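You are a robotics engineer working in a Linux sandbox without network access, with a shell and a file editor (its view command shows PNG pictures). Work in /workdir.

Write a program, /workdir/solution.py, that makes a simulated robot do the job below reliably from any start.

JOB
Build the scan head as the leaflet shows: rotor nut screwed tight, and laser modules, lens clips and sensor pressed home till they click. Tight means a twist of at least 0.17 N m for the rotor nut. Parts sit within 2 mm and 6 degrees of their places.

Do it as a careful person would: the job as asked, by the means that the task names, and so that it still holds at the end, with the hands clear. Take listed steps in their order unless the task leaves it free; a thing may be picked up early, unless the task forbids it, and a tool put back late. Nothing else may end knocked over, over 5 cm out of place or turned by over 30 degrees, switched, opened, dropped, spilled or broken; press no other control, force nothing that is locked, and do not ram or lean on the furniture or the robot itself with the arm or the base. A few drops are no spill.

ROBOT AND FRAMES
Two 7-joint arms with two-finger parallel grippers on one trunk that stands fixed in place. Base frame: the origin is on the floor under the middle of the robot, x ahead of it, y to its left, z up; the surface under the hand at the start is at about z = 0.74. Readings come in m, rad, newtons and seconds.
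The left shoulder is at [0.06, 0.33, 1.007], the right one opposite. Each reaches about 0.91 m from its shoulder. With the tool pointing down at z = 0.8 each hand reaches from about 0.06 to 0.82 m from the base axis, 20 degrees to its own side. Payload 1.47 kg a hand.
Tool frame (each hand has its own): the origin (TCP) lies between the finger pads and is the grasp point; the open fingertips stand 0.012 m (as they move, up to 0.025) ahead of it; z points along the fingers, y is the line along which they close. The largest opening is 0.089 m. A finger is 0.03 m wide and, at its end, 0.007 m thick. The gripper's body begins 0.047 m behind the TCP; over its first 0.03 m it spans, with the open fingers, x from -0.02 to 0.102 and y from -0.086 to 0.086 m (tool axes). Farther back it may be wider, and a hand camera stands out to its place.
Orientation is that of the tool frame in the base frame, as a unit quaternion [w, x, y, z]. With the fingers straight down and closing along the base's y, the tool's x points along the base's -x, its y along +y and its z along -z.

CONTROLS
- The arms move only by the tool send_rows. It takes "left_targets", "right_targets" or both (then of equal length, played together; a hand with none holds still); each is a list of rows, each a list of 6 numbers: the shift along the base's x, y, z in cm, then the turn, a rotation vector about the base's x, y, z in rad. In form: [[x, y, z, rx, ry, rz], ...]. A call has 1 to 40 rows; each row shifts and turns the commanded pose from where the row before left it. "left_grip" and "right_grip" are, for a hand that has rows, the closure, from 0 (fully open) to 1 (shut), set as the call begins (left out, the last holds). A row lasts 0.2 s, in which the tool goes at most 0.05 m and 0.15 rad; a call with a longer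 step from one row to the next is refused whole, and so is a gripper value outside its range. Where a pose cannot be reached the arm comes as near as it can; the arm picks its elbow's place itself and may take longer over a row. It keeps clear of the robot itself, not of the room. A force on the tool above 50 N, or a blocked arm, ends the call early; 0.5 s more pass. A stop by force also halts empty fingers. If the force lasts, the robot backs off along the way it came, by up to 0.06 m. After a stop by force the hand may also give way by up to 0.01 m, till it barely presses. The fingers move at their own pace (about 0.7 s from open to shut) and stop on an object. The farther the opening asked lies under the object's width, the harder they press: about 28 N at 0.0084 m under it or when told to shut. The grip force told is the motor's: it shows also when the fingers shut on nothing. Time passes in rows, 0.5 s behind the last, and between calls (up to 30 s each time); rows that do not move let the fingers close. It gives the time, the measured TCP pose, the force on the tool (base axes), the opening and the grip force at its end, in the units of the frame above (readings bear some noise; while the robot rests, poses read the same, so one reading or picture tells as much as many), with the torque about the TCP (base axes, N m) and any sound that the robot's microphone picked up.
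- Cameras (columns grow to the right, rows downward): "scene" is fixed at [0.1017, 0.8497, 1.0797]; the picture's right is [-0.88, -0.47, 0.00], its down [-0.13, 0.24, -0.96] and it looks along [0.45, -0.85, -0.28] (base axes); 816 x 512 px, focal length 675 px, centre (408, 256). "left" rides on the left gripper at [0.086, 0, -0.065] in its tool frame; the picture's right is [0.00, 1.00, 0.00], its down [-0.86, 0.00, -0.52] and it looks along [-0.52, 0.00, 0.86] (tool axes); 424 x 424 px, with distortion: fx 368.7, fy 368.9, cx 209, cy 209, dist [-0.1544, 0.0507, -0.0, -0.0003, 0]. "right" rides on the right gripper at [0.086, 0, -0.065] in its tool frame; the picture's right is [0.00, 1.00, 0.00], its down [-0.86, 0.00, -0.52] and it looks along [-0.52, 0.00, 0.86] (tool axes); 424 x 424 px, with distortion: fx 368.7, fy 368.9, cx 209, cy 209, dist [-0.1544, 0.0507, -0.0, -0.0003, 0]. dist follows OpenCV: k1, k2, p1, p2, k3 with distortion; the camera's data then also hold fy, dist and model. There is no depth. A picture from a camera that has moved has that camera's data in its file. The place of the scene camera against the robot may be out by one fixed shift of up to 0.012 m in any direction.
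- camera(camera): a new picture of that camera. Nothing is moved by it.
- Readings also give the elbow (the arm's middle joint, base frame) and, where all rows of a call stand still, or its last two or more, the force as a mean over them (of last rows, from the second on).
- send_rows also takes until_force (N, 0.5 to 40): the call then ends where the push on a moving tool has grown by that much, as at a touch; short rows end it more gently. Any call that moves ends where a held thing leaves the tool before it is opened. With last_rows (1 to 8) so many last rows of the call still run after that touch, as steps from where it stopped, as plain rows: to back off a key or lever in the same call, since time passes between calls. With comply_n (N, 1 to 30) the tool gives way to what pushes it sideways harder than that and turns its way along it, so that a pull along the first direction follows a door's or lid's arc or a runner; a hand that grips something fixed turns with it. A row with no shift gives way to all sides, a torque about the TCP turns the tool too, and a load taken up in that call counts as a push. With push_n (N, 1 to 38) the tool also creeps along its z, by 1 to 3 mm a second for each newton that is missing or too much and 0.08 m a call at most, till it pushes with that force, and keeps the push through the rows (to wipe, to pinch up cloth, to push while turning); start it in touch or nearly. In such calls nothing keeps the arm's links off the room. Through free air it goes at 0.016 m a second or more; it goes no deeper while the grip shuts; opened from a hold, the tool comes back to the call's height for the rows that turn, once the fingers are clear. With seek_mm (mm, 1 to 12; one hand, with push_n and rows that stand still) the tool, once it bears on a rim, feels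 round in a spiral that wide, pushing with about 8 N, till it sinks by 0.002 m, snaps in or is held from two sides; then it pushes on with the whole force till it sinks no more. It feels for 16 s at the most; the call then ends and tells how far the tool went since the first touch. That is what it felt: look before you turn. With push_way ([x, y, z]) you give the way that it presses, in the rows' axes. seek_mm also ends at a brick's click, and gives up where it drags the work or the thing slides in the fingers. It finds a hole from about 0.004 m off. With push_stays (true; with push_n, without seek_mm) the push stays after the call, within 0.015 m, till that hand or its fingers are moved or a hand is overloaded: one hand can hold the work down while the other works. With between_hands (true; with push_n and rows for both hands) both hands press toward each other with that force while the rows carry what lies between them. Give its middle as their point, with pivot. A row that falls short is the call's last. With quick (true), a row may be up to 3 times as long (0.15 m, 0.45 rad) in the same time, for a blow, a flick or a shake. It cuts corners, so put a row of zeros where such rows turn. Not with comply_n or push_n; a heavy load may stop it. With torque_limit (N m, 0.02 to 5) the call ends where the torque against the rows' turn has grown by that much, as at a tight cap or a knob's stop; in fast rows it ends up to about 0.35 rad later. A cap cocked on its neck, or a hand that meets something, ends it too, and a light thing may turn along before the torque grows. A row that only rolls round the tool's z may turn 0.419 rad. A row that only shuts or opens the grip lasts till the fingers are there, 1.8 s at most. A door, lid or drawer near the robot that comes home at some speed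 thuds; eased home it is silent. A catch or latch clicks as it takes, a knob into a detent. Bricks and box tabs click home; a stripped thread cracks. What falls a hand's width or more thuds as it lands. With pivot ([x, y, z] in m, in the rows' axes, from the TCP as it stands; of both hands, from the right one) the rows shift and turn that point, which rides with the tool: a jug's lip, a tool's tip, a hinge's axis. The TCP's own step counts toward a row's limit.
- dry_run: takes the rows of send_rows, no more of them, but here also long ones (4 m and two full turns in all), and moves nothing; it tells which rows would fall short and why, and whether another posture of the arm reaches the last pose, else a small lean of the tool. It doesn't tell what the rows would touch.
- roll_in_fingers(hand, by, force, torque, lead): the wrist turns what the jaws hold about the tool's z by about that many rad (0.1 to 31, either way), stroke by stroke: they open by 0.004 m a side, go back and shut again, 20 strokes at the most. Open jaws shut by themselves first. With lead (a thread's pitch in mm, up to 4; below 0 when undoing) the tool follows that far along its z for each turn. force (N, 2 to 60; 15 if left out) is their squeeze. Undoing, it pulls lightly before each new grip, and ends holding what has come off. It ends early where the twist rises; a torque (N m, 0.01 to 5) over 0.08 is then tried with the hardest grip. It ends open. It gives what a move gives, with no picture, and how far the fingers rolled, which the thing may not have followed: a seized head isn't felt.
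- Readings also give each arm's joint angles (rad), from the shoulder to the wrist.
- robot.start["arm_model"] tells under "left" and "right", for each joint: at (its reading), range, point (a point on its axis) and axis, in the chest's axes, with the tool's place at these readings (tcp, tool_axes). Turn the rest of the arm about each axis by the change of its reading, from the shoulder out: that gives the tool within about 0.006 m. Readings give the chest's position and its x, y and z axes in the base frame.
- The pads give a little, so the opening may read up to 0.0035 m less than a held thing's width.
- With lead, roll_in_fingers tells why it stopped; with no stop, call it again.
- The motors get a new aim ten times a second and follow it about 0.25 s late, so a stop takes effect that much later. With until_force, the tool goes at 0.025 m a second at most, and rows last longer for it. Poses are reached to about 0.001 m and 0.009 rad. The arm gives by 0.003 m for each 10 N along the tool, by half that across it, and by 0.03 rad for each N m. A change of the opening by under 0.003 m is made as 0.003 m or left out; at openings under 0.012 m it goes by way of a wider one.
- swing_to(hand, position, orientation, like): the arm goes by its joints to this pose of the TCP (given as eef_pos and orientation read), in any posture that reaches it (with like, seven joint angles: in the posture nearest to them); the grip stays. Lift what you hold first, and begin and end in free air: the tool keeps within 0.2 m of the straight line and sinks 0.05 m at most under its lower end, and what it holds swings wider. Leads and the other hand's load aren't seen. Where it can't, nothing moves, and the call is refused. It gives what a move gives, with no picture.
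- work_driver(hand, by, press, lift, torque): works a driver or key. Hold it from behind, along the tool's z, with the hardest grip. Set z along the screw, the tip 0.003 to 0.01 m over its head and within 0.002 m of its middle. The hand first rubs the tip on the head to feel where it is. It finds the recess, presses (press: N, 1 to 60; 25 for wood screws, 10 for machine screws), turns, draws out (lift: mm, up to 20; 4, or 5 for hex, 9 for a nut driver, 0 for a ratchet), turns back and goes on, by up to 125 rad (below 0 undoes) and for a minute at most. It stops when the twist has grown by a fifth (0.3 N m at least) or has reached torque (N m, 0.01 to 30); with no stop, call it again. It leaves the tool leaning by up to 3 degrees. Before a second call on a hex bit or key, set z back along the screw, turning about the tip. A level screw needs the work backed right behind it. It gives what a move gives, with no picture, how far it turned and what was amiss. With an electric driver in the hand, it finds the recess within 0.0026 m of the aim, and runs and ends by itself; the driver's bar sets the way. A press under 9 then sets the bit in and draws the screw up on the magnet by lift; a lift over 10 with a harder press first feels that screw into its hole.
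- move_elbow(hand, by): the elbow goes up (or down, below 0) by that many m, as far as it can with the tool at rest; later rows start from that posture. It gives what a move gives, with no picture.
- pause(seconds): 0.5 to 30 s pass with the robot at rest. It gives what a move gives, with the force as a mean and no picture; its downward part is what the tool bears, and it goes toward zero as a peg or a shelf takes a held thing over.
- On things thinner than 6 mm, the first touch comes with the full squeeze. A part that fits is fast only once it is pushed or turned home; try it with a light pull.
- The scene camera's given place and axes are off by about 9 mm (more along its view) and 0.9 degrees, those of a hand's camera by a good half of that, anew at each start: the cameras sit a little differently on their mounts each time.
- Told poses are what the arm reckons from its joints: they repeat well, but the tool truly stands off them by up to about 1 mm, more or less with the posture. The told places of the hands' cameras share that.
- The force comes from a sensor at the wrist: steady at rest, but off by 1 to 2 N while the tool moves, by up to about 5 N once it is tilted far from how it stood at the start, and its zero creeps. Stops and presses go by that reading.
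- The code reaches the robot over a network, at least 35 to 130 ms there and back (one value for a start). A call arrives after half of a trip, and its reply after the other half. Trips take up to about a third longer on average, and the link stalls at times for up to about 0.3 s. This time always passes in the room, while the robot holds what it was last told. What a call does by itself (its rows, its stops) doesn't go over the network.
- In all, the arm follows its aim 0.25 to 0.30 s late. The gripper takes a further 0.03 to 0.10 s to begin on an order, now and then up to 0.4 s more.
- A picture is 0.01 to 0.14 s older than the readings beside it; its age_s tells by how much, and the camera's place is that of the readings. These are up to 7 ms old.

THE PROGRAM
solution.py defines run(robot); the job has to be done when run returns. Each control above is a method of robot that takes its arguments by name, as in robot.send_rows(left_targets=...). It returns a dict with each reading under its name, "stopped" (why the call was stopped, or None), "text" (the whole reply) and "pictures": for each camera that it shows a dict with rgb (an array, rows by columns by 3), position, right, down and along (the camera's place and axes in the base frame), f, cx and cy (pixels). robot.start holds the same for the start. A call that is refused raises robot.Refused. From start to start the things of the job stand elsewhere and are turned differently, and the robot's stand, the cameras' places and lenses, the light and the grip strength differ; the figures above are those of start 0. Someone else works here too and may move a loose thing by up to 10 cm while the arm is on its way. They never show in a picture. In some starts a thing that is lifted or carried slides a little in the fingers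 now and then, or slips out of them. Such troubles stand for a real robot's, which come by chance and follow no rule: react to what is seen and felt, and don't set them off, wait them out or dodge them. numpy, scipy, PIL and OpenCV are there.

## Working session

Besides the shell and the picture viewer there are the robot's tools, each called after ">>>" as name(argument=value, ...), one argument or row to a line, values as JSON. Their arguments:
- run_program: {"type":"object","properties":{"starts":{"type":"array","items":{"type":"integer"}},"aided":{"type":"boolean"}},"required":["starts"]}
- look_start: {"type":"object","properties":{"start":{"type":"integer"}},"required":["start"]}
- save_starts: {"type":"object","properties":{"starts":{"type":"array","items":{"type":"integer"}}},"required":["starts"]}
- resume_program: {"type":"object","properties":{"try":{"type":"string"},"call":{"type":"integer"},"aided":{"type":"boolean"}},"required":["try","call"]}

Start 0 reads:
clock: 0.0
left_eef_pos: [0.5006, 0.3976, 1.0669]
left_orientation: [0.0, 0.0, 1.0, 0.0]
left_contact_force: [0.0, 0.0, 0.0]
left_wrist_torque: [0.0, 0.0, 0.0]
left_width: 0.0888
left_grasp_force: 0.1
left_joint angles: [-1.529, -0.372, 1.164, 1.866, 0.344, 1.436, 2.704]
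left_elbow: [0.105, 0.2409, 1.2871]
right_eef_pos: [0.3868, -0.0621, 1.0668]
right_orientation: [0.0, 0.0, 1.0, 0.0]
right_contact_force: [0.0, 0.0, 0.0]
right_wrist_torque: [0.0, 0.0, 0.0]
right_width: 0.0888
right_grasp_force: 0.0
right_joint angles: [0.665, -0.192, 0.019, 1.96, 0.003, 1.374, -2.457]
right_elbow: [0.0558, -0.332, 1.3049]
chest position: [-0.0001, 0.0001, 1.007]
chest axes: [[1.0, 0.0, 0.0], [0.0, 1.0, 0.0], [0.0, 0.0, 1.0]]
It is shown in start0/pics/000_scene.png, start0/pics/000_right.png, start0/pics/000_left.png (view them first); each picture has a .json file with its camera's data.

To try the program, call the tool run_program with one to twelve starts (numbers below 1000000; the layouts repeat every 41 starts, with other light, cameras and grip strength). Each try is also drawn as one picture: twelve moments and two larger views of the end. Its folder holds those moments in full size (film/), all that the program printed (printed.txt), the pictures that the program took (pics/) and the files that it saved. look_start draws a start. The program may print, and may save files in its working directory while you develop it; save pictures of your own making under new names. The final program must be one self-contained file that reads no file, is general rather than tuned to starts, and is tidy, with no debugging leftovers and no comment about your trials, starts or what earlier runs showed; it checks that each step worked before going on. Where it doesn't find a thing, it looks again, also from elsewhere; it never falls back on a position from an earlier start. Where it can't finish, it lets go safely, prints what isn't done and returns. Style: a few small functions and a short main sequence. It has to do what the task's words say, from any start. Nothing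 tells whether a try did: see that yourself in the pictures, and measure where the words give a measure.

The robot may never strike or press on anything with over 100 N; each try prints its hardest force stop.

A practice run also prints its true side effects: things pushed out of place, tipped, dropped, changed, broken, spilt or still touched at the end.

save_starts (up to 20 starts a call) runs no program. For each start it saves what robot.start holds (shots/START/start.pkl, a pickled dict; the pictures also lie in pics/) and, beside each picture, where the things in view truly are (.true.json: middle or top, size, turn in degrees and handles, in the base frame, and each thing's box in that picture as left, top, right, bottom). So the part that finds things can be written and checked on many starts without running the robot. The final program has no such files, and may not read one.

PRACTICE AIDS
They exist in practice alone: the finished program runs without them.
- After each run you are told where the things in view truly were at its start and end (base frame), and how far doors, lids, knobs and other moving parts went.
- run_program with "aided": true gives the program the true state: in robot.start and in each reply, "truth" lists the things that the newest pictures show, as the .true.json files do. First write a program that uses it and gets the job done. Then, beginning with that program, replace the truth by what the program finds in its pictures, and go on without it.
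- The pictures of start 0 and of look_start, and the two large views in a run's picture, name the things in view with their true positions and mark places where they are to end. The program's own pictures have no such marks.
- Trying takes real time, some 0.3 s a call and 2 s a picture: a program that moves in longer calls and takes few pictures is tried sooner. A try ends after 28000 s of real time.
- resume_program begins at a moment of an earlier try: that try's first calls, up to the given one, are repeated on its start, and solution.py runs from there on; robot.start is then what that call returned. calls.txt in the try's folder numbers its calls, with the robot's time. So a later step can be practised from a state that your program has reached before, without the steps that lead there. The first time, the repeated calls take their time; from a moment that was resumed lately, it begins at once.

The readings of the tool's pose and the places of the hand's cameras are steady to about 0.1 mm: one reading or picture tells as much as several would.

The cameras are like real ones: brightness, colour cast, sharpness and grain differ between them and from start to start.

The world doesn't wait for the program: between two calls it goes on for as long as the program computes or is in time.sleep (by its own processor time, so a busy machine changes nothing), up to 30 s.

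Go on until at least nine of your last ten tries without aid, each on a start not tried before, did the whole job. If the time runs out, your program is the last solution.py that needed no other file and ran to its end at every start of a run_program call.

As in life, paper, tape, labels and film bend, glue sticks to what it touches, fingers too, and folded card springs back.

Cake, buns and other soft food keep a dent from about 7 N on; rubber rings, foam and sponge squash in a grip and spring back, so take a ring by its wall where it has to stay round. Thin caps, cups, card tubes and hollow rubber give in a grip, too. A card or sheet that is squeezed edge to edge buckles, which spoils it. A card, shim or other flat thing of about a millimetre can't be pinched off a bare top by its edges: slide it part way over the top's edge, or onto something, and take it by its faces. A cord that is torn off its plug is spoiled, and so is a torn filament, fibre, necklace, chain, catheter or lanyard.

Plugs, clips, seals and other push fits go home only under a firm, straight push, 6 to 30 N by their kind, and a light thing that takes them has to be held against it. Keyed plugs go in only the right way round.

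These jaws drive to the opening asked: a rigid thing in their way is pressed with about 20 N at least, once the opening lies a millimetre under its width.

```bash
cd /workdir; ls -laR . | head -100; nproc; free -g; python3 -c "import cv2, numpy, scipy; print(cv2.__version__, numpy.__version__, scipy.__version__)"; python3 --version
```

```text
.:
total 16
drwxr-xr-x  4 agent agent 4096 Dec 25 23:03 .
drwxr-xr-x 22 root  root  4096 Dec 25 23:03 ..
drwxr-xr-x  2 agent agent 4096 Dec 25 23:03 pics
drwxr-xr-x  3 agent agent 4096 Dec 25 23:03 start0

./pics:
total 8
drwxr-xr-x 2 agent agent 4096 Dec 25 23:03 .
drwxr-xr-x 4 agent agent 4096 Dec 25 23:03 ..

./start0:
total 12
drwxr-xr-x 3 agent agent 4096 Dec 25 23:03 .
drwxr-xr-x 4 agent agent 4096 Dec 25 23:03 ..
drwxr-xr-x 2 agent agent 4096 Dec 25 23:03 pics

./start0/pics:
total 1088
drwxr-xr-x 2 agent agent   4096 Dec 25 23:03 .
drwxr-xr-x 3 agent agent   4096 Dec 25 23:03 ..
-rw-r--r-- 1 agent agent    271 Jan  1  1970 000_left.json
-rw-r--r-- 1 agent agent 256416 Jan  1  1970 000_left.png
-rw-r--r-- 1 agent agent    275 Jan  1  1970 000_right.json
-rw-r--r-- 1 agent agent 241518 Jan  1  1970 000_right.png
-rw-r--r-- 1 agent agent    198 Jan  1  1970 000_scene.json
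-rw-r--r-- 1 agent agent 592816 Jan  1  1970 000_scene.png
2
               total        used        free      shared  buff/cache   available
Mem:               3           0           3           0           0           3
Swap:              0           0           0
4.12.0 2.3.5 1.16.1
Python 3.13.15
```

View /workdir/start0/pics/000_scene.png

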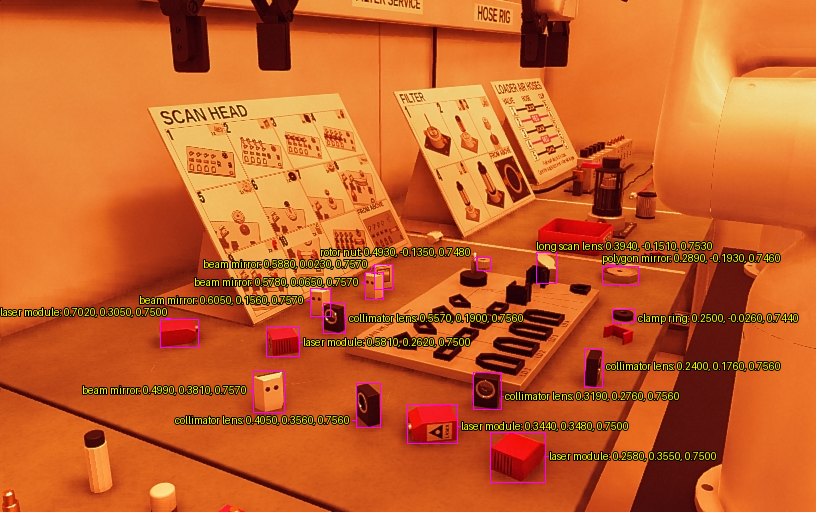

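View /workdir/start0/pics/000_right.png

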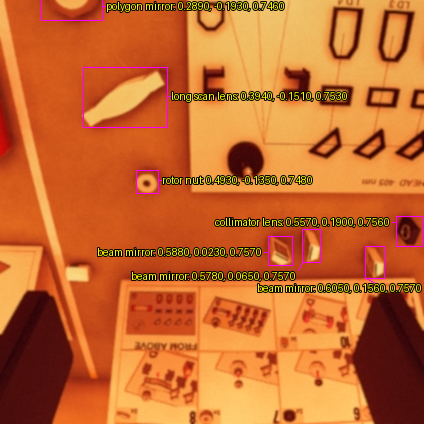

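View /workdir/start0/pics/000_left.png

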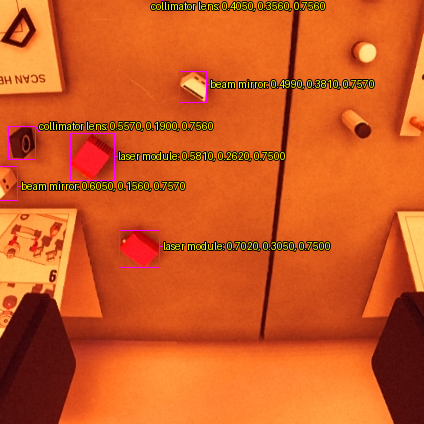

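>>> save_starts(
  starts=[0,1,2,3,4,5,6,7,8,9,10,11,12,13,14,15,16,17,18,19],
)

```text
shots/0: start.pkl, pics/000_scene.true.json, pics/000_right.true.json, pics/000_left.true.json
shots/1: start.pkl, pics/000_scene.true.json, pics/000_right.true.json, pics/000_left.true.json
shots/2: start.pkl, pics/000_scene.true.json, pics/000_right.true.json, pics/000_left.true.json
shots/3: start.pkl, pics/000_scene.true.json, pics/000_right.true.json, pics/000_left.true.json
shots/4: start.pkl, pics/000_scene.true.json, pics/000_right.true.json, pics/000_left.true.json
shots/5: start.pkl, pics/000_scene.true.json, pics/000_right.true.json, pics/000_left.true.json
shots/6: start.pkl, pics/000_scene.true.json, pics/000_right.true.json, pics/000_left.true.json
shots/7: start.pkl, pics/000_scene.true.json, pics/000_right.true.json, pics/000_left.true.json
shots/8: start.pkl, pics/000_scene.true.json, pics/000_right.true.json, pics/000_left.true.json
shots/9: start.pkl, pics/000_scene.true.json, pics/000_right.true.json, pics/000_left.true.json
shots/10: start.pkl, pics/000_scene.true.json, pics/000_right.true.json, pics/000_left.true.json
shots/11: start.pkl, pics/000_scene.true.json, pics/000_right.true.json, pics/000_left.true.json
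shots/12: start.pkl, pics/000_scene.true.json, pics/000_right.true.json, pics/000_left.true.json
shots/13: start.pkl, pics/000_scene.true.json, pics/000_right.true.json, pics/000_left.true.json
shots/14: start.pkl, pics/000_scene.true.json, pics/000_right.true.json, pics/000_left.true.json
shots/15: start.pkl, pics/000_scene.true.json, pics/000_right.true.json, pics/000_left.true.json
shots/16: start.pkl, pics/000_scene.true.json, pics/000_right.true.json, pics/000_left.true.json
shots/17: start.pkl, pics/000_scene.true.json, pics/000_right.true.json, pics/000_left.true.json
shots/18: start.pkl, pics/000_scene.true.json, pics/000_right.true.json, pics/000_left.true.json
shots/19: start.pkl, pics/000_scene.true.json, pics/000_right.true.json, pics/000_left.true.json
```

```bash
cd /workdir; cat start0/pics/*.json; ls -R shots | head -30
```

```text
{"position": [0.4145, 0.3975, 1.1314], "right": [0.0001, 1.0, -0.0005], "down": [0.8554, 0.0003, 0.518], "along": [0.518, -0.0004, -0.8554], "f": 368.7, "cx": 209.0, "cy": 209.0, "fy": 368.9, "dist": [-0.1544, 0.0507, -0.0, -0.0003, 0], "model": "radial", "age_s": 0.021}{"position": [0.3004, -0.0613, 1.1309], "right": [-0.0002, 1.0, -0.0004], "down": [0.8552, 0.0004, 0.5183], "along": [0.5183, -0.0003, -0.8552], "f": 368.7, "cx": 209.0, "cy": 209.0, "fy": 368.9, "dist": [-0.1544, 0.0507, -0.0, -0.0003, 0], "model": "radial", "age_s": 0.026}{"position": [0.1017, 0.8497, 1.0797], "right": [-0.8839, -0.4677, 0.0], "down": [-0.129, 0.2438, -0.9612], "along": [0.4496, -0.8496, -0.2758], "f": 675.0, "cx": 408.0, "cy": 256.0, "age_s": 0.023}shots:
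0
1
10
11
12
13
14
15
16
17
18
19
2
3
4
5
6
7
8
9

shots/0:
pics
start.pkl

shots/0/pics:
000_left.json
000_left.png
000_left.true.json
```

```bash
cd /workdir; cat shots/0/pics/000_scene.true.json; echo; cat shots/0/pics/000_right.true.json; echo; python3 -c "
import pickle
d=pickle.load(open('shots/0/start.pkl','rb'))
for k,v in d.items():
    if k=='pictures':
        for c,p in v.items(): print(c,{a:(b if a!='rgb' else b.shape) for a,b in p.items()})
    else: print(k,v)
"
```

```text
{"time_s": 0.0, "things": [{"name": "collimator lens", "centre": [0.319, 0.276, 0.756], "size": [0.024, 0.012, 0.032], "yaw": -169.0, "tilt": 0, "foot_top_z": [0.74, 0.772], "box": [473, 372, 501, 409]}, {"name": "beam mirror", "centre": [0.499, 0.381, 0.757], "size": [0.028, 0.012, 0.034], "yaw": 56.0, "tilt": 0, "foot_top_z": [0.74, 0.774], "box": [253, 371, 284, 412]}, {"name": "collimator lens", "centre": [0.24, 0.176, 0.756], "size": [0.024, 0.012, 0.032], "yaw": 94.0, "tilt": 0, "foot_top_z": [0.74, 0.772], "box": [584, 349, 602, 387]}, {"name": "beam mirror", "centre": [0.588, 0.023, 0.757], "size": [0.028, 0.012, 0.034], "yaw": -124.0, "tilt": 0, "foot_top_z": [0.74, 0.774], "box": [374, 264, 392, 289]}, {"name": "collimator lens", "centre": [0.557, 0.19, 0.756], "size": [0.024, 0.012, 0.032], "yaw": -3.0, "tilt": 0, "foot_top_z": [0.74, 0.772], "box": [323, 303, 345, 333]}, {"name": "beam mirror", "centre": [0.578, 0.065, 0.757], "size": [0.028, 0.012, 0.034], "yaw": 0.0, "tilt": 0, "foot_top_z": [0.74, 0.774], "box": [365, 272, 383, 299]}, {"name": "collimator lens", "centre": [0.405, 0.356, 0.756], "size": [0.024, 0.012, 0.032], "yaw": 149.0, "tilt": 0, "foot_top_z": [0.74, 0.772], "box": [356, 383, 380, 427]}, {"name": "beam mirror", "centre": [0.605, 0.156, 0.757], "size":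 [0.028, 0.012, 0.034], "yaw": 11.0, "tilt": 0, "foot_top_z": [0.74, 0.774], "box": [310, 288, 330, 316]}, {"name": "polygon mirror", "centre": [0.289, -0.193, 0.746], "size": [0.054, 0.054, 0.012], "yaw": -94.0, "tilt": 0, "foot_top_z": [0.74, 0.752], "box": [602, 266, 638, 284]}, {"name": "clamp ring", "centre": [0.25, -0.026, 0.744], "size": [0.026, 0.025, 0.008], "yaw": -175.0, "tilt": 0, "foot_top_z": [0.74, 0.748], "box": [612, 309, 634, 322]}, {"name": "long scan lens", "centre": [0.394, -0.151, 0.753], "size": [0.09, 0.024, 0.026], "yaw": -62.0, "tilt": 0, "foot_top_z": [0.74, 0.766], "box": [536, 252, 556, 283]}, {"name": "laser module", "centre": [0.344, 0.348, 0.75], "size": [0.02, 0.043, 0.03], "yaw": 34.0, "tilt": 90, "foot_top_z": [0.74, 0.76], "box": [407, 404, 457, 443]}, {"name": "laser module", "centre": [0.702, 0.305, 0.75], "size": [0.02, 0.043, 0.03], "yaw": -136.0, "tilt": 90, "foot_top_z": [0.74, 0.76], "box": [160, 319, 198, 347]}, {"name": "laser module", "centre": [0.581, 0.262, 0.75], "size": [0.02, 0.043, 0.03], "yaw": -44.0, "tilt": 90, "foot_top_z": [0.74, 0.76], "box": [266, 327, 299, 356]}, {"name": "laser module", "centre": [0.258, 0.355, 0.75], "size": [0.02, 0.043, 0.03], "yaw": -103.0, "tilt": 90, "foot_top_z": [0.74, 0.76], "box": [490, 432, 545, 482]}, {"name": "rotor nut", "centre": [0.493, -0.135, 0.748], "size": [0.024, 0.024, 0.016], "yaw": 56.0, "tilt": 0, "foot_top_z": [0.74, 0.756], "box": [477, 257, 490, 270]}]}
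{"time_s": 0.0, "things": [{"name": "collimator lens", "centre": [0.319, 0.276, 0.756], "size": [0.024, 0.012, 0.032], "yaw": -169.0, "tilt": 0, "foot_top_z": [0.74, 0.772]}, {"name": "beam mirror", "centre": [0.499, 0.381, 0.757], "size": [0.028, 0.012, 0.034], "yaw": 56.0, "tilt": 0, "foot_top_z": [0.74, 0.774]}, {"name": "collimator lens", "centre": [0.24, 0.176, 0.756], "size": [0.024, 0.012, 0.032], "yaw": 94.0, "tilt": 0, "foot_top_z": [0.74, 0.772]}, {"name": "beam mirror", "centre": [0.588, 0.023, 0.757], "size": [0.028, 0.012, 0.034], "yaw": -124.0, "tilt": 0, "foot_top_z": [0.74, 0.774], "box": [268, 236, 292, 265]}, {"name": "collimator lens", "centre": [0.557, 0.19, 0.756], "size": [0.024, 0.012, 0.032], "yaw": -3.0, "tilt": 0, "foot_top_z": [0.74, 0.772], "box": [396, 216, 422, 246]}, {"name": "beam mirror", "centre": [0.578, 0.065, 0.757], "size": [0.028, 0.012, 0.034], "yaw": 0.0, "tilt": 0, "foot_top_z": [0.74, 0.774], "box": [302, 229, 320, 262]}, {"name": "collimator lens", "centre": [0.405, 0.356, 0.756], "size": [0.024, 0.012, 0.032], "yaw": 149.0, "tilt": 0, "foot_top_z": [0.74, 0.772]}, {"name": "beam mirror", "centre": [0.605, 0.156, 0.757], "size": [0.028, 0.012, 0.034], "yaw": 11.0, "tilt": 0, "foot_top_z": [0.74, 0.774], "box": [365, 246, 384, 278]}, {"name": "polygon mirror", "centre": [0.289, -0.193, 0.746], "size": [0.054, 0.054, 0.012], "yaw": -94.0, "tilt": 0, "foot_top_z": [0.74, 0.752], "box": [41, -15, 102, 20]}, {"name": "clamp ring", "centre": [0.25, -0.026, 0.744], "size": [0.026, 0.025, 0.008], "yaw": -175.0, "tilt": 0, "foot_top_z": [0.74, 0.748]}, {"name": "long scan lens", "centre": [0.394, -0.151, 0.753], "size": [0.09, 0.024, 0.026], "yaw": -62.0, "tilt": 0, "foot_top_z": [0.74, 0.766], "box": [83, 67, 167, 127]}, {"name": "laser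 module", "centre": [0.344, 0.348, 0.75], "size": [0.02, 0.043, 0.03], "yaw": 34.0, "tilt": 90, "foot_top_z": [0.74, 0.76]}, {"name": "laser module", "centre": [0.702, 0.305, 0.75], "size": [0.02, 0.043, 0.03], "yaw": -136.0, "tilt": 90, "foot_top_z": [0.74, 0.76]}, {"name": "laser module", "centre": [0.581, 0.262, 0.75], "size": [0.02, 0.043, 0.03], "yaw": -44.0, "tilt": 90, "foot_top_z": [0.74, 0.76]}, {"name": "laser module", "centre": [0.258, 0.355, 0.75], "size": [0.02, 0.043, 0.03], "yaw": -103.0, "tilt": 90, "foot_top_z": [0.74, 0.76]}, {"name": "rotor nut", "centre": [0.493, -0.135, 0.748], "size": [0.024, 0.024, 0.016], "yaw": 56.0, "tilt": 0, "foot_top_z": [0.74, 0.756], "box": [136, 170, 158, 193]}]}
stopped None
text clock: 0.0
left_eef_pos: [0.5006, 0.3976, 1.0669]
left_orientation: [0.0, 0.0, 1.0, 0.0]
left_contact_force: [0.0, 0.0, 0.0]
left_wrist_torque: [0.0, 0.0, 0.0]
left_width: 0.0888
left_grasp_force: 0.1
left_joint angles: [-1.529, -0.372, 1.164, 1.866, 0.344, 1.436, 2.704]
left_elbow: [0.105, 0.2409, 1.2871]
right_eef_pos: [0.3868, -0.0621, 1.0668]
right_orientation: [0.0, 0.0, 1.0, 0.0]
right_contact_force: [0.0, 0.0, 0.0]
right_wrist_torque: [0.0, 0.0, 0.0]
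right_width: 0.0888
right_grasp_force: 0.0
right_joint angles: [0.665, -0.192, 0.019, 1.96, 0.003, 1.374, -2.457]
right_elbow: [0.0558, -0.332, 1.3049]
chest position: [-0.0001, 0.0001, 1.007]
chest axes: [[1.0, 0.0, 0.0], [0.0, 1.0, 0.0], [0.0, 0.0, 1.0]]
clock 0.0
left_eef_pos [0.5006, 0.3976, 1.0669]
left_orientation [0.0, 0.0, 1.0, 0.0]
left_contact_force [0.0, 0.0, 0.0]
left_wrist_torque [0.0, 0.0, 0.0]
left_width 0.0888
left_grasp_force 0.1
left_joint angles [-1.529, -0.372, 1.164, 1.866, 0.344, 1.436, 2.704]
left_elbow [0.105, 0.2409, 1.2871]
right_eef_pos [0.3868, -0.0621, 1.0668]
right_orientation [0.0, 0.0, 1.0, 0.0]
right_contact_force [0.0, 0.0, 0.0]
right_wrist_torque [0.0, 0.0, 0.0]
right_width 0.0888
right_grasp_force 0.0
right_joint angles [0.665, -0.192, 0.019, 1.96, 0.003, 1.374, -2.457]
right_elbow [0.0558, -0.332, 1.3049]
chest position [-0.0001, 0.0001, 1.007]
chest axes [[1.0, 0.0, 0.0], [0.0, 1.0, 0.0], [0.0, 0.0, 1.0]]
scene {'position': array([0.1017, 0.8497, 1.0797]), 'right': array([-0.8839, -0.4677,  0.    ]), 'down': array([-0.129 ,  0.2438, -0.9612]), 'along': array([ 0.4496, -0.8496, -0.2758]), 'f': 675.0, 'cx': 408.0, 'cy': 256.0, 'age_s': 0.023, 'rgb': (512, 816, 3)}
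right {'position': array([ 0.3004, -0.0613,  1.1309]), 'right': array([-2.e-04,  1.e+00, -4.e-04]), 'down': array([8.552e-01, 4.000e-04, 5.183e-01]), 'along': array([ 5.183e-01, -3.000e-04, -8.552e-01]), 'f': 368.7, 'cx': 209.0, 'cy': 209.0, 'fy': 368.9, 'dist': array([-0.1544,  0.0507, -0.    , -0.0003,  0.    ]), 'model': 'radial', 'age_s': 0.026, 'rgb': (424, 424, 3)}
left {'position': array([0.4145, 0.3975, 1.1314]), 'right': array([ 1.e-04,  1.e+00, -5.e-04]), 'down': array([8.554e-01, 3.000e-04, 5.180e-01]), 'along': array([ 5.180e-01, -4.000e-04, -8.554e-01]), 'f': 368.7, 'cx': 209.0, 'cy': 209.0, 'fy': 368.9, 'dist': array([-0.1544,  0.0507, -0.    , -0.0003,  0.    ]), 'model': 'radial', 'age_s': 0.021, 'rgb': (424, 424, 3)}
arm_model {'left': {'at': [-1.52926, -0.37228, 1.16501, 1.86628, 0.34383, 1.43641, 2.70299], 'range': [[-3.05433, 3.05433], [-2.02458, 2.05949], [-3.05433, 3.05433], [-0.05236, 3.15905], [-3.05433, 3.05433], [-1.65806, 3.10669], [-3.05433, 3.05433]], 'point': [[0.06, 0.33, 0.0], [0.06, 0.33, 0.0], [0.0556, 0.2235, 0.2729], [0.1046, 0.2408, 0.2805], [0.4318, 0.3654, 0.3069], [0.4318, 0.3654, 0.3069], [0.5006, 0.3977, 0.2099]], 'axis': [[0.0, 0.0, -1.0], [-0.9991, 0.0416, 0.0], [0.0151, 0.3634, -0.9315], [-0.3589, 0.8715, 0.3342], [-0.8972, -0.4208, 0.1339], [-0.4246, 0.9054, 0.0002], [0.0, -0.0002, 1.0]], 'slides': [False, False, False, False, False, False, False], 'tcp': [0.5006, 0.3977, 0.0601], 'tool_axes': [[-1.0, 0.0002, 0.0], [0.0002, 1.0, 0.0002], [0.0, 0.0002, -1.0]]}, 'right': {'at': [0.6648, -0.19286, 0.0199, 1.96035, 0.00401, 1.37392, -2.45795], 'range': [[-3.05433, 3.05433], [-2.02458, 2.05949], [-3.05433, 3.05433], [-0.05236, 3.15905], [-3.05433, 3.05433], [-1.65806, 3.10669], [-3.05433, 3.05433]], 'point': [[0.06, -0.33, 0.0], [0.06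, -0.33, 0.0], [0.0158, -0.3646, 0.2876], [0.0557, -0.332, 0.2976], [0.3277, -0.1101, 0.3067], [0.3277, -0.1101, 0.3067], [0.3866, -0.0621, 0.2097]], 'axis': [[0.0, 0.0, 1.0], [-0.6169, 0.7871, 0.0], [-0.1508, -0.1182, 0.9815], [-0.6322, 0.7748, -0.0038], [0.7604, 0.6194, -0.1955], [-0.6316, 0.7753, 0.0002], [0.0, 0.0002, -1.0]], 'slides': [False, False, False, False, False, False, False], 'tcp': [0.3866, -0.062, 0.0599], 'tool_axes': [[-1.0, 0.0001, 0.0], [0.0001, 1.0, 0.0002], [0.0, 0.0002, -1.0]]}}
```

```bash
cd /workdir; python3 -c "
from PIL import Image
im=Image.open('shots/0/pics/000_scene.png'); print(im.size)
im.crop((130,70,450,340)).resize((1280,1080),Image.LANCZOS).save('pics/a.png')
im.crop((240,230,680,500)).resize((1540,945),Image.LANCZOS).save('pics/b.png')
"
```

```text
(816, 512)
```

View /workdir/pics/a.png

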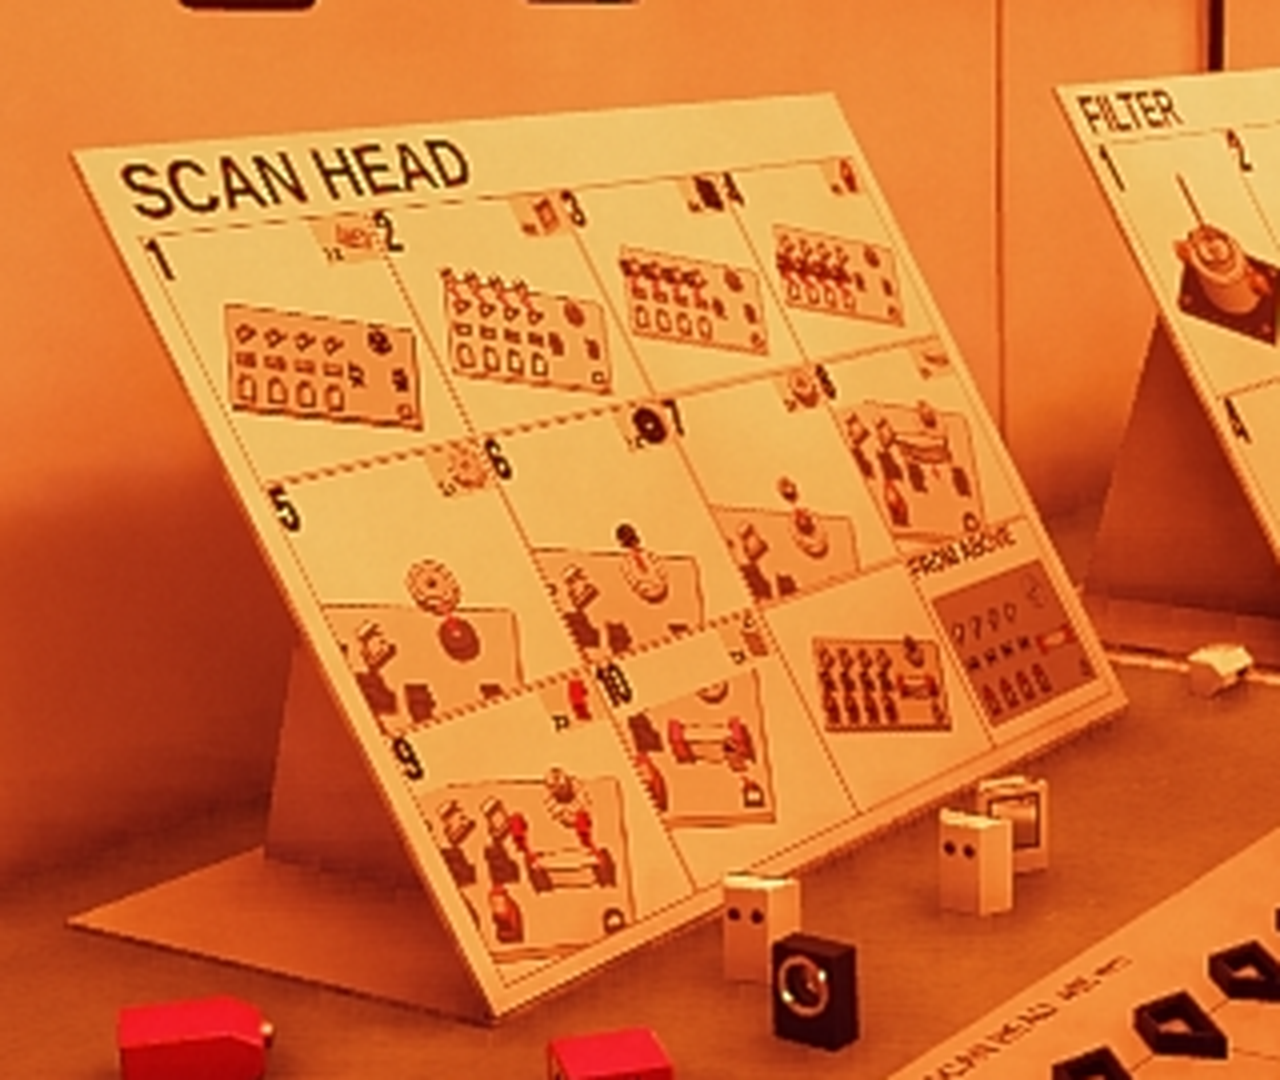

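View /workdir/pics/b.png

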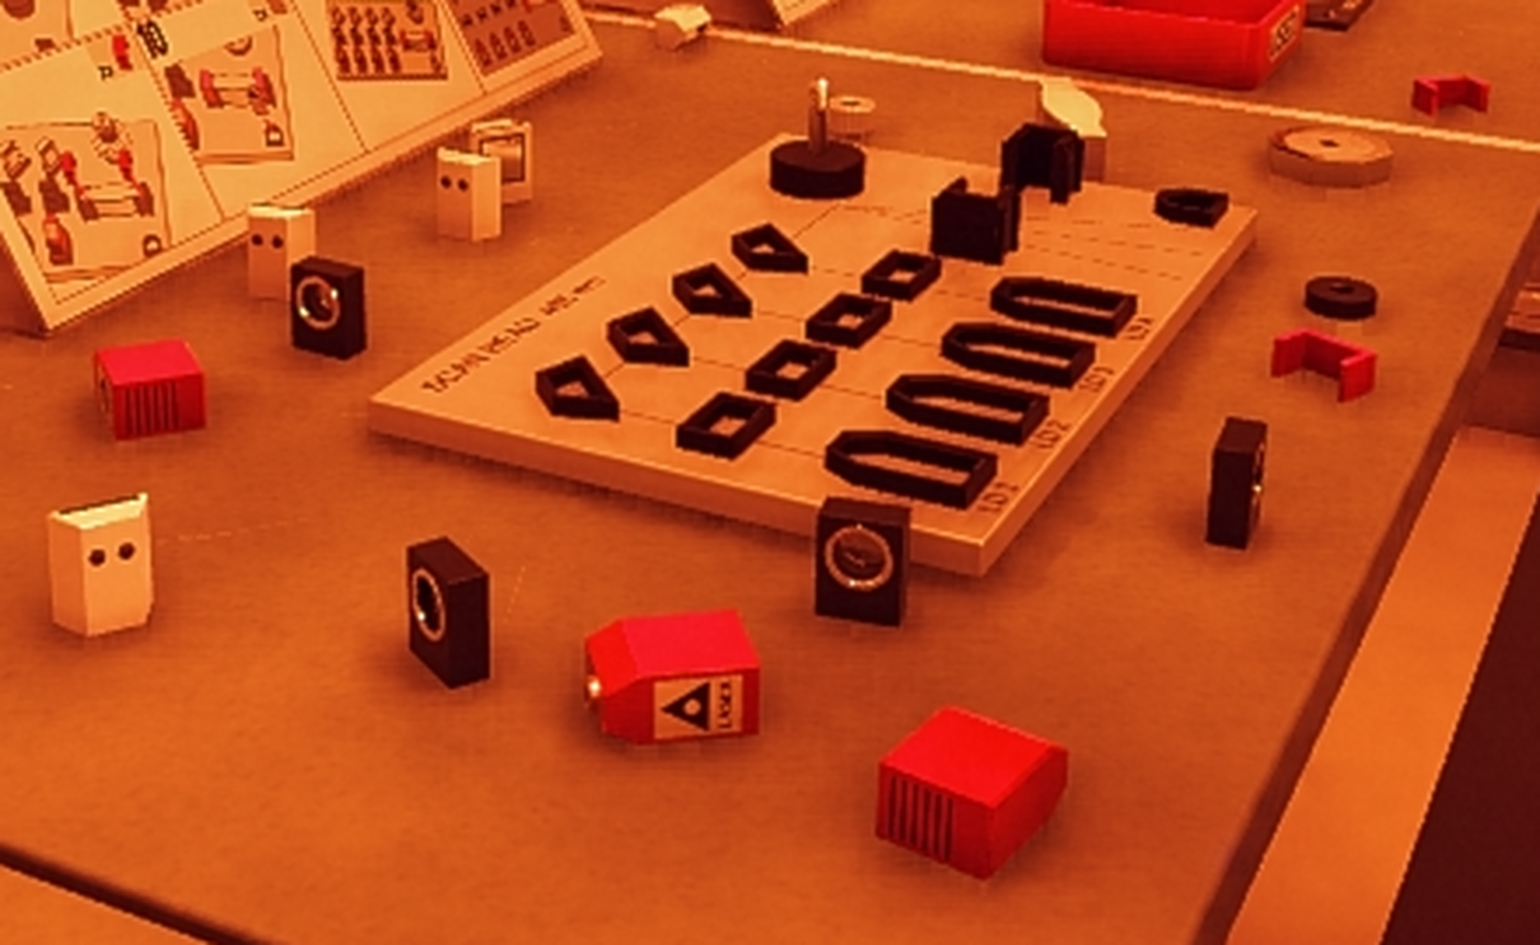

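>>> save_starts(
  starts=[20,21,22,23,24,25,26,27,28,29,30,31,32,33,34,35,36,37,38,39],
)

```text
shots/20: start.pkl, pics/000_scene.true.json, pics/000_right.true.json, pics/000_left.true.json
shots/21: start.pkl, pics/000_scene.true.json, pics/000_right.true.json, pics/000_left.true.json
shots/22: start.pkl, pics/000_scene.true.json, pics/000_right.true.json, pics/000_left.true.json
shots/23: start.pkl, pics/000_scene.true.json, pics/000_right.true.json, pics/000_left.true.json
shots/24: start.pkl, pics/000_scene.true.json, pics/000_right.true.json, pics/000_left.true.json
shots/25: start.pkl, pics/000_scene.true.json, pics/000_right.true.json, pics/000_left.true.json
shots/26: start.pkl, pics/000_scene.true.json, pics/000_right.true.json, pics/000_left.true.json
shots/27: start.pkl, pics/000_scene.true.json, pics/000_right.true.json, pics/000_left.true.json
shots/28: start.pkl, pics/000_scene.true.json, pics/000_right.true.json, pics/000_left.true.json
shots/29: start.pkl, pics/000_scene.true.json, pics/000_right.true.json, pics/000_left.true.json
shots/30: start.pkl, pics/000_scene.true.json, pics/000_right.true.json, pics/000_left.true.json
shots/31: start.pkl, pics/000_scene.true.json, pics/000_right.true.json, pics/000_left.true.json
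shots/32: start.pkl, pics/000_scene.true.json, pics/000_right.true.json, pics/000_left.true.json
shots/33: start.pkl, pics/000_scene.true.json, pics/000_right.true.json, pics/000_left.true.json
shots/34: start.pkl, pics/000_scene.true.json, pics/000_right.true.json, pics/000_left.true.json
shots/35: start.pkl, pics/000_scene.true.json, pics/000_right.true.json, pics/000_left.true.json
shots/36: start.pkl, pics/000_scene.true.json, pics/000_right.true.json, pics/000_left.true.json
shots/37: start.pkl, pics/000_scene.true.json, pics/000_right.true.json, pics/000_left.true.json
shots/38: start.pkl, pics/000_scene.true.json, pics/000_right.true.json, pics/000_left.true.json
shots/39: start.pkl, pics/000_scene.true.json, pics/000_right.true.json, pics/000_left.true.json
```

```bash
cd /workdir; python3 -c "
from PIL import Image
W=Image.new('RGB',(816*2,512*3))
for i in range(6):
    W.paste(Image.open(f'shots/{i+1}/pics/000_scene.png'),((i%2)*816,(i//2)*512))
W.save('pics/a.png')
"
python3 - <<'E'
import json,collections,pickle,os
os.chdir('/workdir')
for s in range(20):
    T={}
    for c in ['scene','left','right']:
        for t in json.load(open(f'shots/{s}/pics/000_{c}.true.json'))['things']:
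            T[(t['name'],tuple(t['centre']))]=t
    d=pickle.load(open(f'shots/{s}/start.pkl','rb'))
    print(s,d['left_eef_pos'],d['right_eef_pos'],d['scene']['position'],dict(collections.Counter((k[0],T[k]['tilt']) for k in T)))
E
```

```text
Traceback (most recent call last):
  File "<stdin>", line 9, in <module>
KeyError: 'scene'
```

View /workdir/pics/a.png

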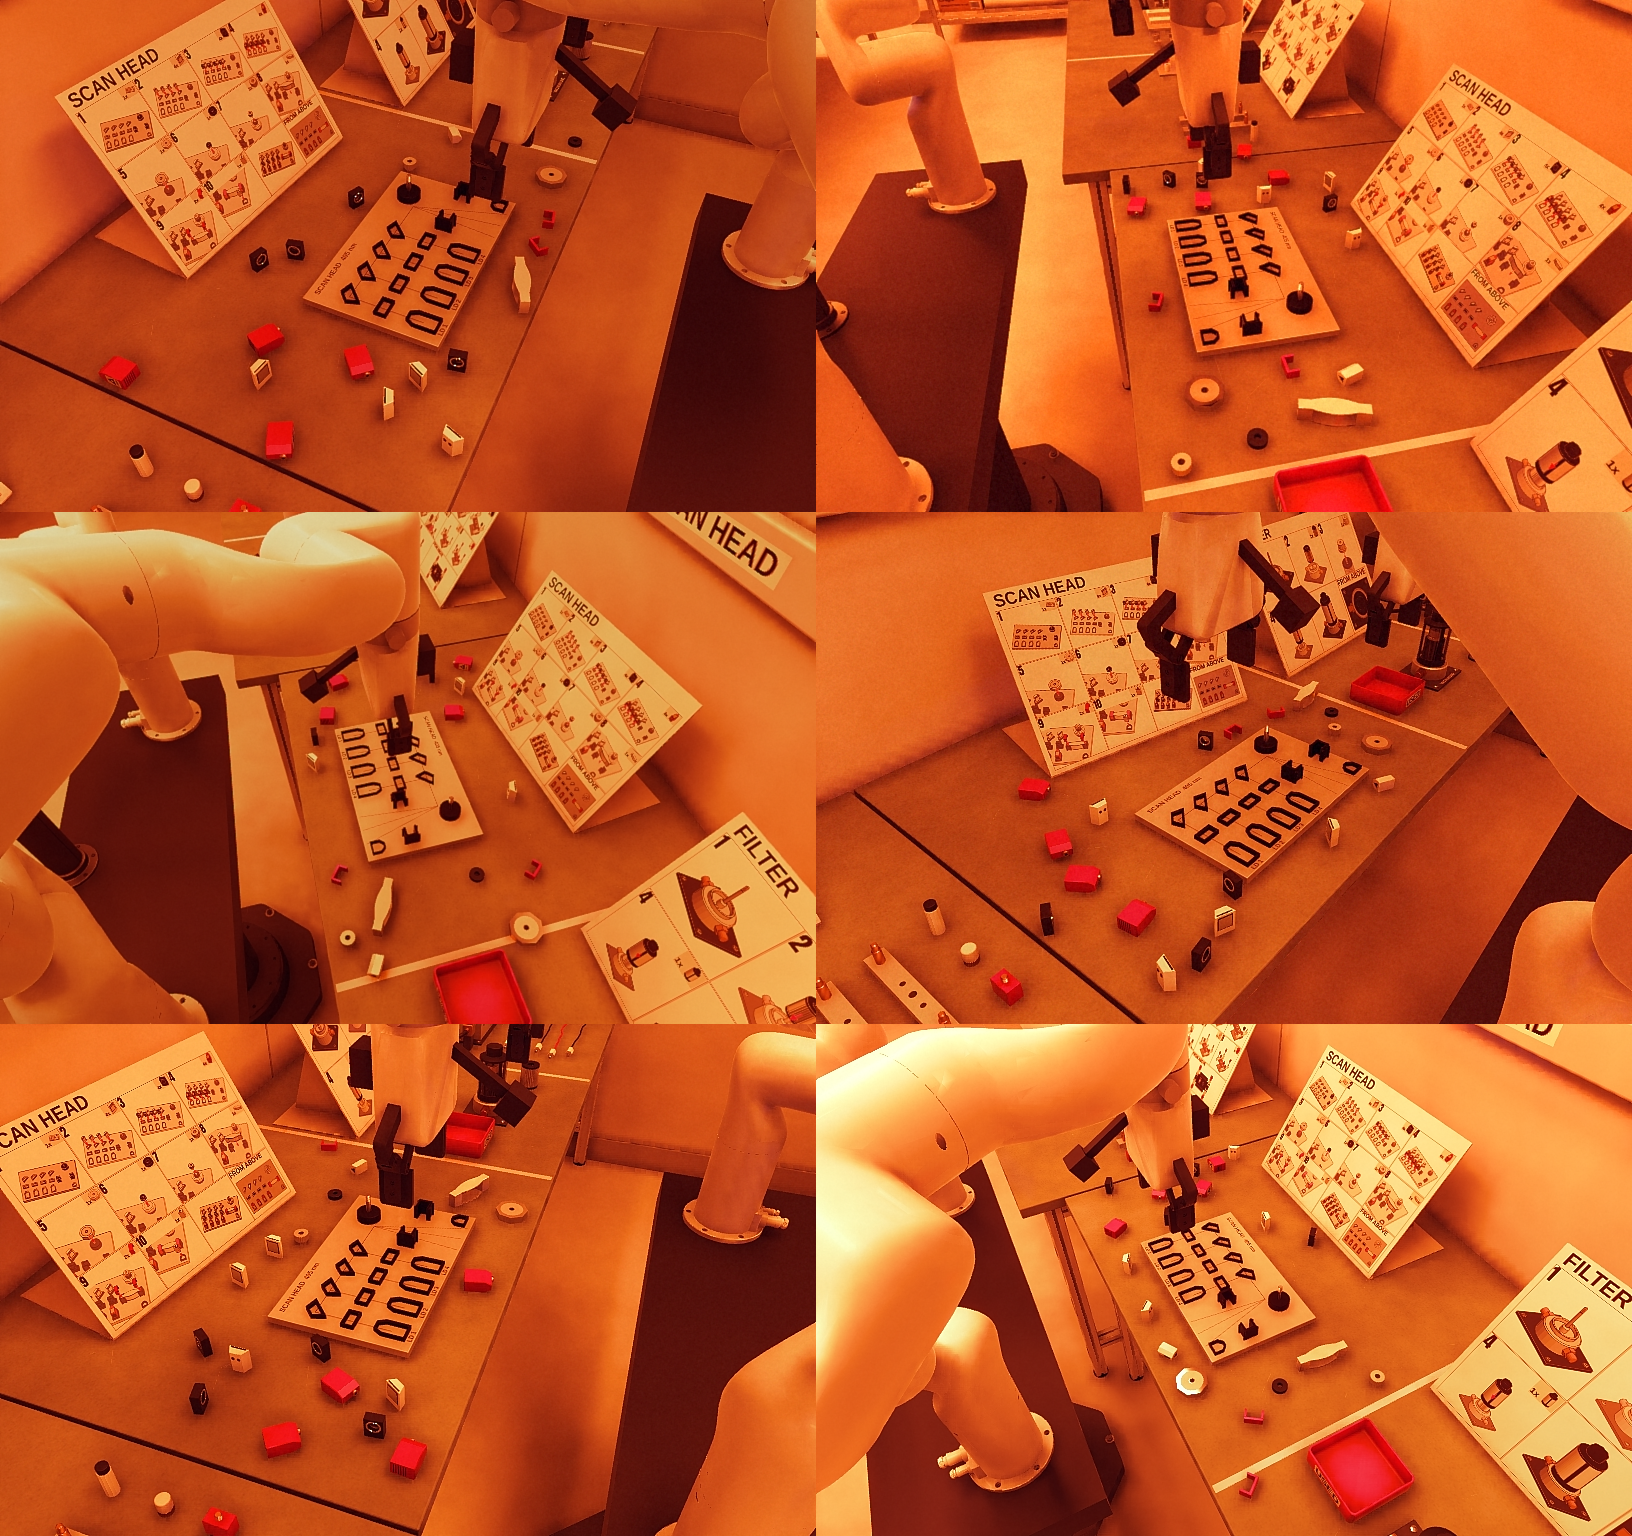

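```bash
cd /workdir; python3 - <<'E'
import json,collections,pickle,os
import numpy as np
os.chdir('/workdir')
A=collections.defaultdict(list)
for s in range(40):
    T={}
    for c in ['scene','left','right']:
        for t in json.load(open(f'shots/{s}/pics/000_{c}.true.json'))['things']:
            T[(t['name'],tuple(t['centre']))]=t
    d=pickle.load(open(f'shots/{s}/start.pkl','rb'))
    if s<12: print(s,d['left_eef_pos'],d['right_eef_pos'],d['pictures']['scene']['position'],len(T), d['pictures']['left']['f'],d['pictures']['left']['cx'],d['pictures']['left']['dist'])
    for k,t in T.items(): A[k[0]].append((s,t))
for n,L in A.items():
    C=np.array([t['centre'] for s,t in L])
    print(n,len(L),C.min(0),C.max(0),collections.Counter((tuple(t['size']),t['tilt'],tuple(t['foot_top_z'])) for s,t in L), set(k for s,t in L for k in t))
E
```

```text
0 [0.5006, 0.3976, 1.0669] [0.3868, -0.0621, 1.0668] [0.1017 0.8497 1.0797] 16 368.7 209.0 [-0.1544  0.0507 -0.     -0.0003  0.    ]
1 [0.3891, 0.0419, 1.0741] [0.4045, -0.3492, 1.0456] [0.2418 0.5833 1.4897] 16 368.7 209.0 [-0.1544  0.0507 -0.     -0.0003  0.    ]
2 [0.4051, 0.2233, 1.0889] [0.4814, -0.1153, 1.026] [ 0.3685 -0.7273  1.3566] 16 368.7 209.0 [-0.1544  0.0507 -0.     -0.0003  0.    ]
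3 [0.411, 0.2124, 1.0374] [0.4521, -0.1004, 1.0437] [ 0.3496 -0.5883  1.5539] 16 368.7 209.0 [-0.1544  0.0507 -0.     -0.0003  0.    ]
4 [0.4525, 0.2627, 1.0782] [0.4445, -0.1303, 1.0025] [0.0858 0.6919 1.3456] 16 368.7 209.0 [-0.1544  0.0507 -0.     -0.0003  0.    ]
5 [0.4192, 0.1964, 1.0668] [0.402, -0.2294, 1.041] [0.2243 0.741  1.4073] 16 368.7 209.0 [-0.1544  0.0507 -0.     -0.0003  0.    ]
6 [0.39, 0.0318, 1.0765] [0.3569, -0.2949, 1.0884] [ 0.1706 -0.7975  1.5271] 16 368.7 209.0 [-0.1544  0.0507 -0.     -0.0003  0.    ]
7 [0.4526, 0.0987, 1.0211] [0.4906, -0.344, 1.006] [ 0.251  -0.4115  1.7758] 16 368.7 209.0 [-0.1544  0.0507 -0.     -0.0003  0.    ]
8 [0.4136, 0.208, 1.0771] [0.4395, -0.1444, 1.0163] [0.1641 0.7216 1.3631] 16 368.7 209.0 [-0.1544  0.0507 -0.     -0.0003  0.    ]
9 [0.4341, 0.161, 0.9992] [0.5113, -0.2801, 0.9809] [-0.1214 -0.7345  2.2062] 16 368.7 209.0 [-0.1544  0.0507 -0.     -0.0003  0.    ]
10 [0.4871, 0.2191, 0.9903] [0.4116, -0.2115, 1.034] [ 0.37   -0.0203  1.7845] 16 368.7 209.0 [-0.1544  0.0507 -0.     -0.0003  0.    ]
11 [0.4385, 0.1481, 1.0166] [0.5948, -0.2759, 0.9885] [0.2175 0.5577 1.8994] 16 368.7 209.0 [-0.1544  0.0507 -0.     -0.0003  0.    ]
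collimator lens 160 [ 0.24  -0.253  0.756] [0.824 0.408 0.756] Counter({((0.024, 0.012, 0.032), 0, (0.74, 0.772)): 160}) {'box', 'centre', 'foot_top_z', 'size', 'name', 'yaw', 'tilt'}
beam mirror 160 [ 0.322 -0.253  0.757] [0.811 0.412 0.757] Counter({((0.028, 0.012, 0.034), 0, (0.74, 0.774)): 160}) {'box', 'centre', 'foot_top_z', 'size', 'name', 'yaw', 'tilt'}
polygon mirror 40 [ 0.289 -0.489  0.746] [ 0.772 -0.031  0.746] Counter({((0.054, 0.054, 0.012), 0, (0.74, 0.752)): 40}) {'box', 'centre', 'foot_top_z', 'size', 'name', 'yaw', 'tilt'}
clamp ring 40 [ 0.25  -0.513  0.744] [ 0.776 -0.026  0.744] Counter({((0.026, 0.025, 0.008), 0, (0.74, 0.748)): 40}) {'box', 'centre', 'foot_top_z', 'size', 'name', 'yaw', 'tilt'}
long scan lens 40 [ 0.342 -0.486  0.753] [ 0.8   -0.092  0.753] Counter({((0.09, 0.024, 0.026), 0, (0.74, 0.766)): 40}) {'box', 'centre', 'foot_top_z', 'size', 'name', 'yaw', 'tilt'}
laser module 160 [ 0.258 -0.066  0.75 ] [0.896 0.373 0.755] Counter({((0.02, 0.043, 0.03), 90, (0.74, 0.76)): 158, ((0.02, 0.043, 0.03), 0, (0.74, 0.77)): 2}) {'box', 'centre', 'foot_top_z', 'size', 'name', 'yaw', 'tilt'}
rotor nut 40 [ 0.335 -0.505  0.748] [ 0.755 -0.046  0.748] Counter({((0.024, 0.024, 0.016), 0, (0.74, 0.756)): 40}) {'box', 'centre', 'foot_top_z', 'size', 'name', 'yaw', 'tilt'}
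```

>>> look_start(
  start=5,
)

```text
clock: 0.0
left_eef_pos: [0.4192, 0.1964, 1.0668]
left_orientation: [0.0, 0.0, 1.0, 0.0]
left_contact_force: [0.0, 0.0, 0.0]
left_wrist_torque: [0.0, 0.0, 0.0]
left_width: 0.0888
left_grasp_force: 0.0
left_joint angles: [0.667, -0.337, -0.26, 2.082, -0.087, 1.388, -2.704]
left_elbow: [0.0299, 0.371, 1.3001]
right_eef_pos: [0.402, -0.2294, 1.041]
right_orientation: [0.001, 0.0, 1.0, -0.001]
right_contact_force: [0.0, 0.0, 0.0]
right_wrist_torque: [0.0, 0.0, 0.0]
right_width: 0.0888
right_grasp_force: 0.1
right_joint angles: [1.342, -0.665, -0.792, 2.21, -0.459, 1.449, -2.414]
right_elbow: [0.0619, -0.4859, 1.2601]
chest position: [0.0, 0.0001, 1.007]
chest axes: [[1.0, 0.0004, 0.0], [-0.0004, 1.0, 0.0], [0.0, 0.0, 1.0]]
pictures: runs/003_start5/pics/000_scene.png, runs/003_start5/pics/000_right.png, runs/003_start5/pics/000_left.png
```

View /workdir/runs/003_start5/pics/000_scene.png

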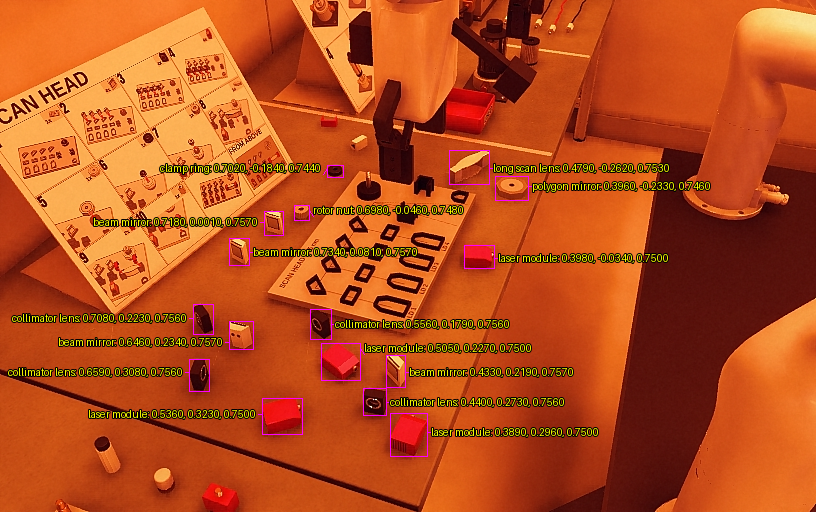

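```bash
cd /workdir; python3 - <<'E'
from PIL import Image
W=Image.new('RGB',(424*4,424*2))
for i,s in enumerate([1,2,9,10]):
    W.paste(Image.open(f'shots/{s}/pics/000_left.png'),(i*424,0))
    W.paste(Image.open(f'shots/{s}/pics/000_right.png'),(i*424,424))
W.save('pics/a.png')
E
```

```text
(no output)
```

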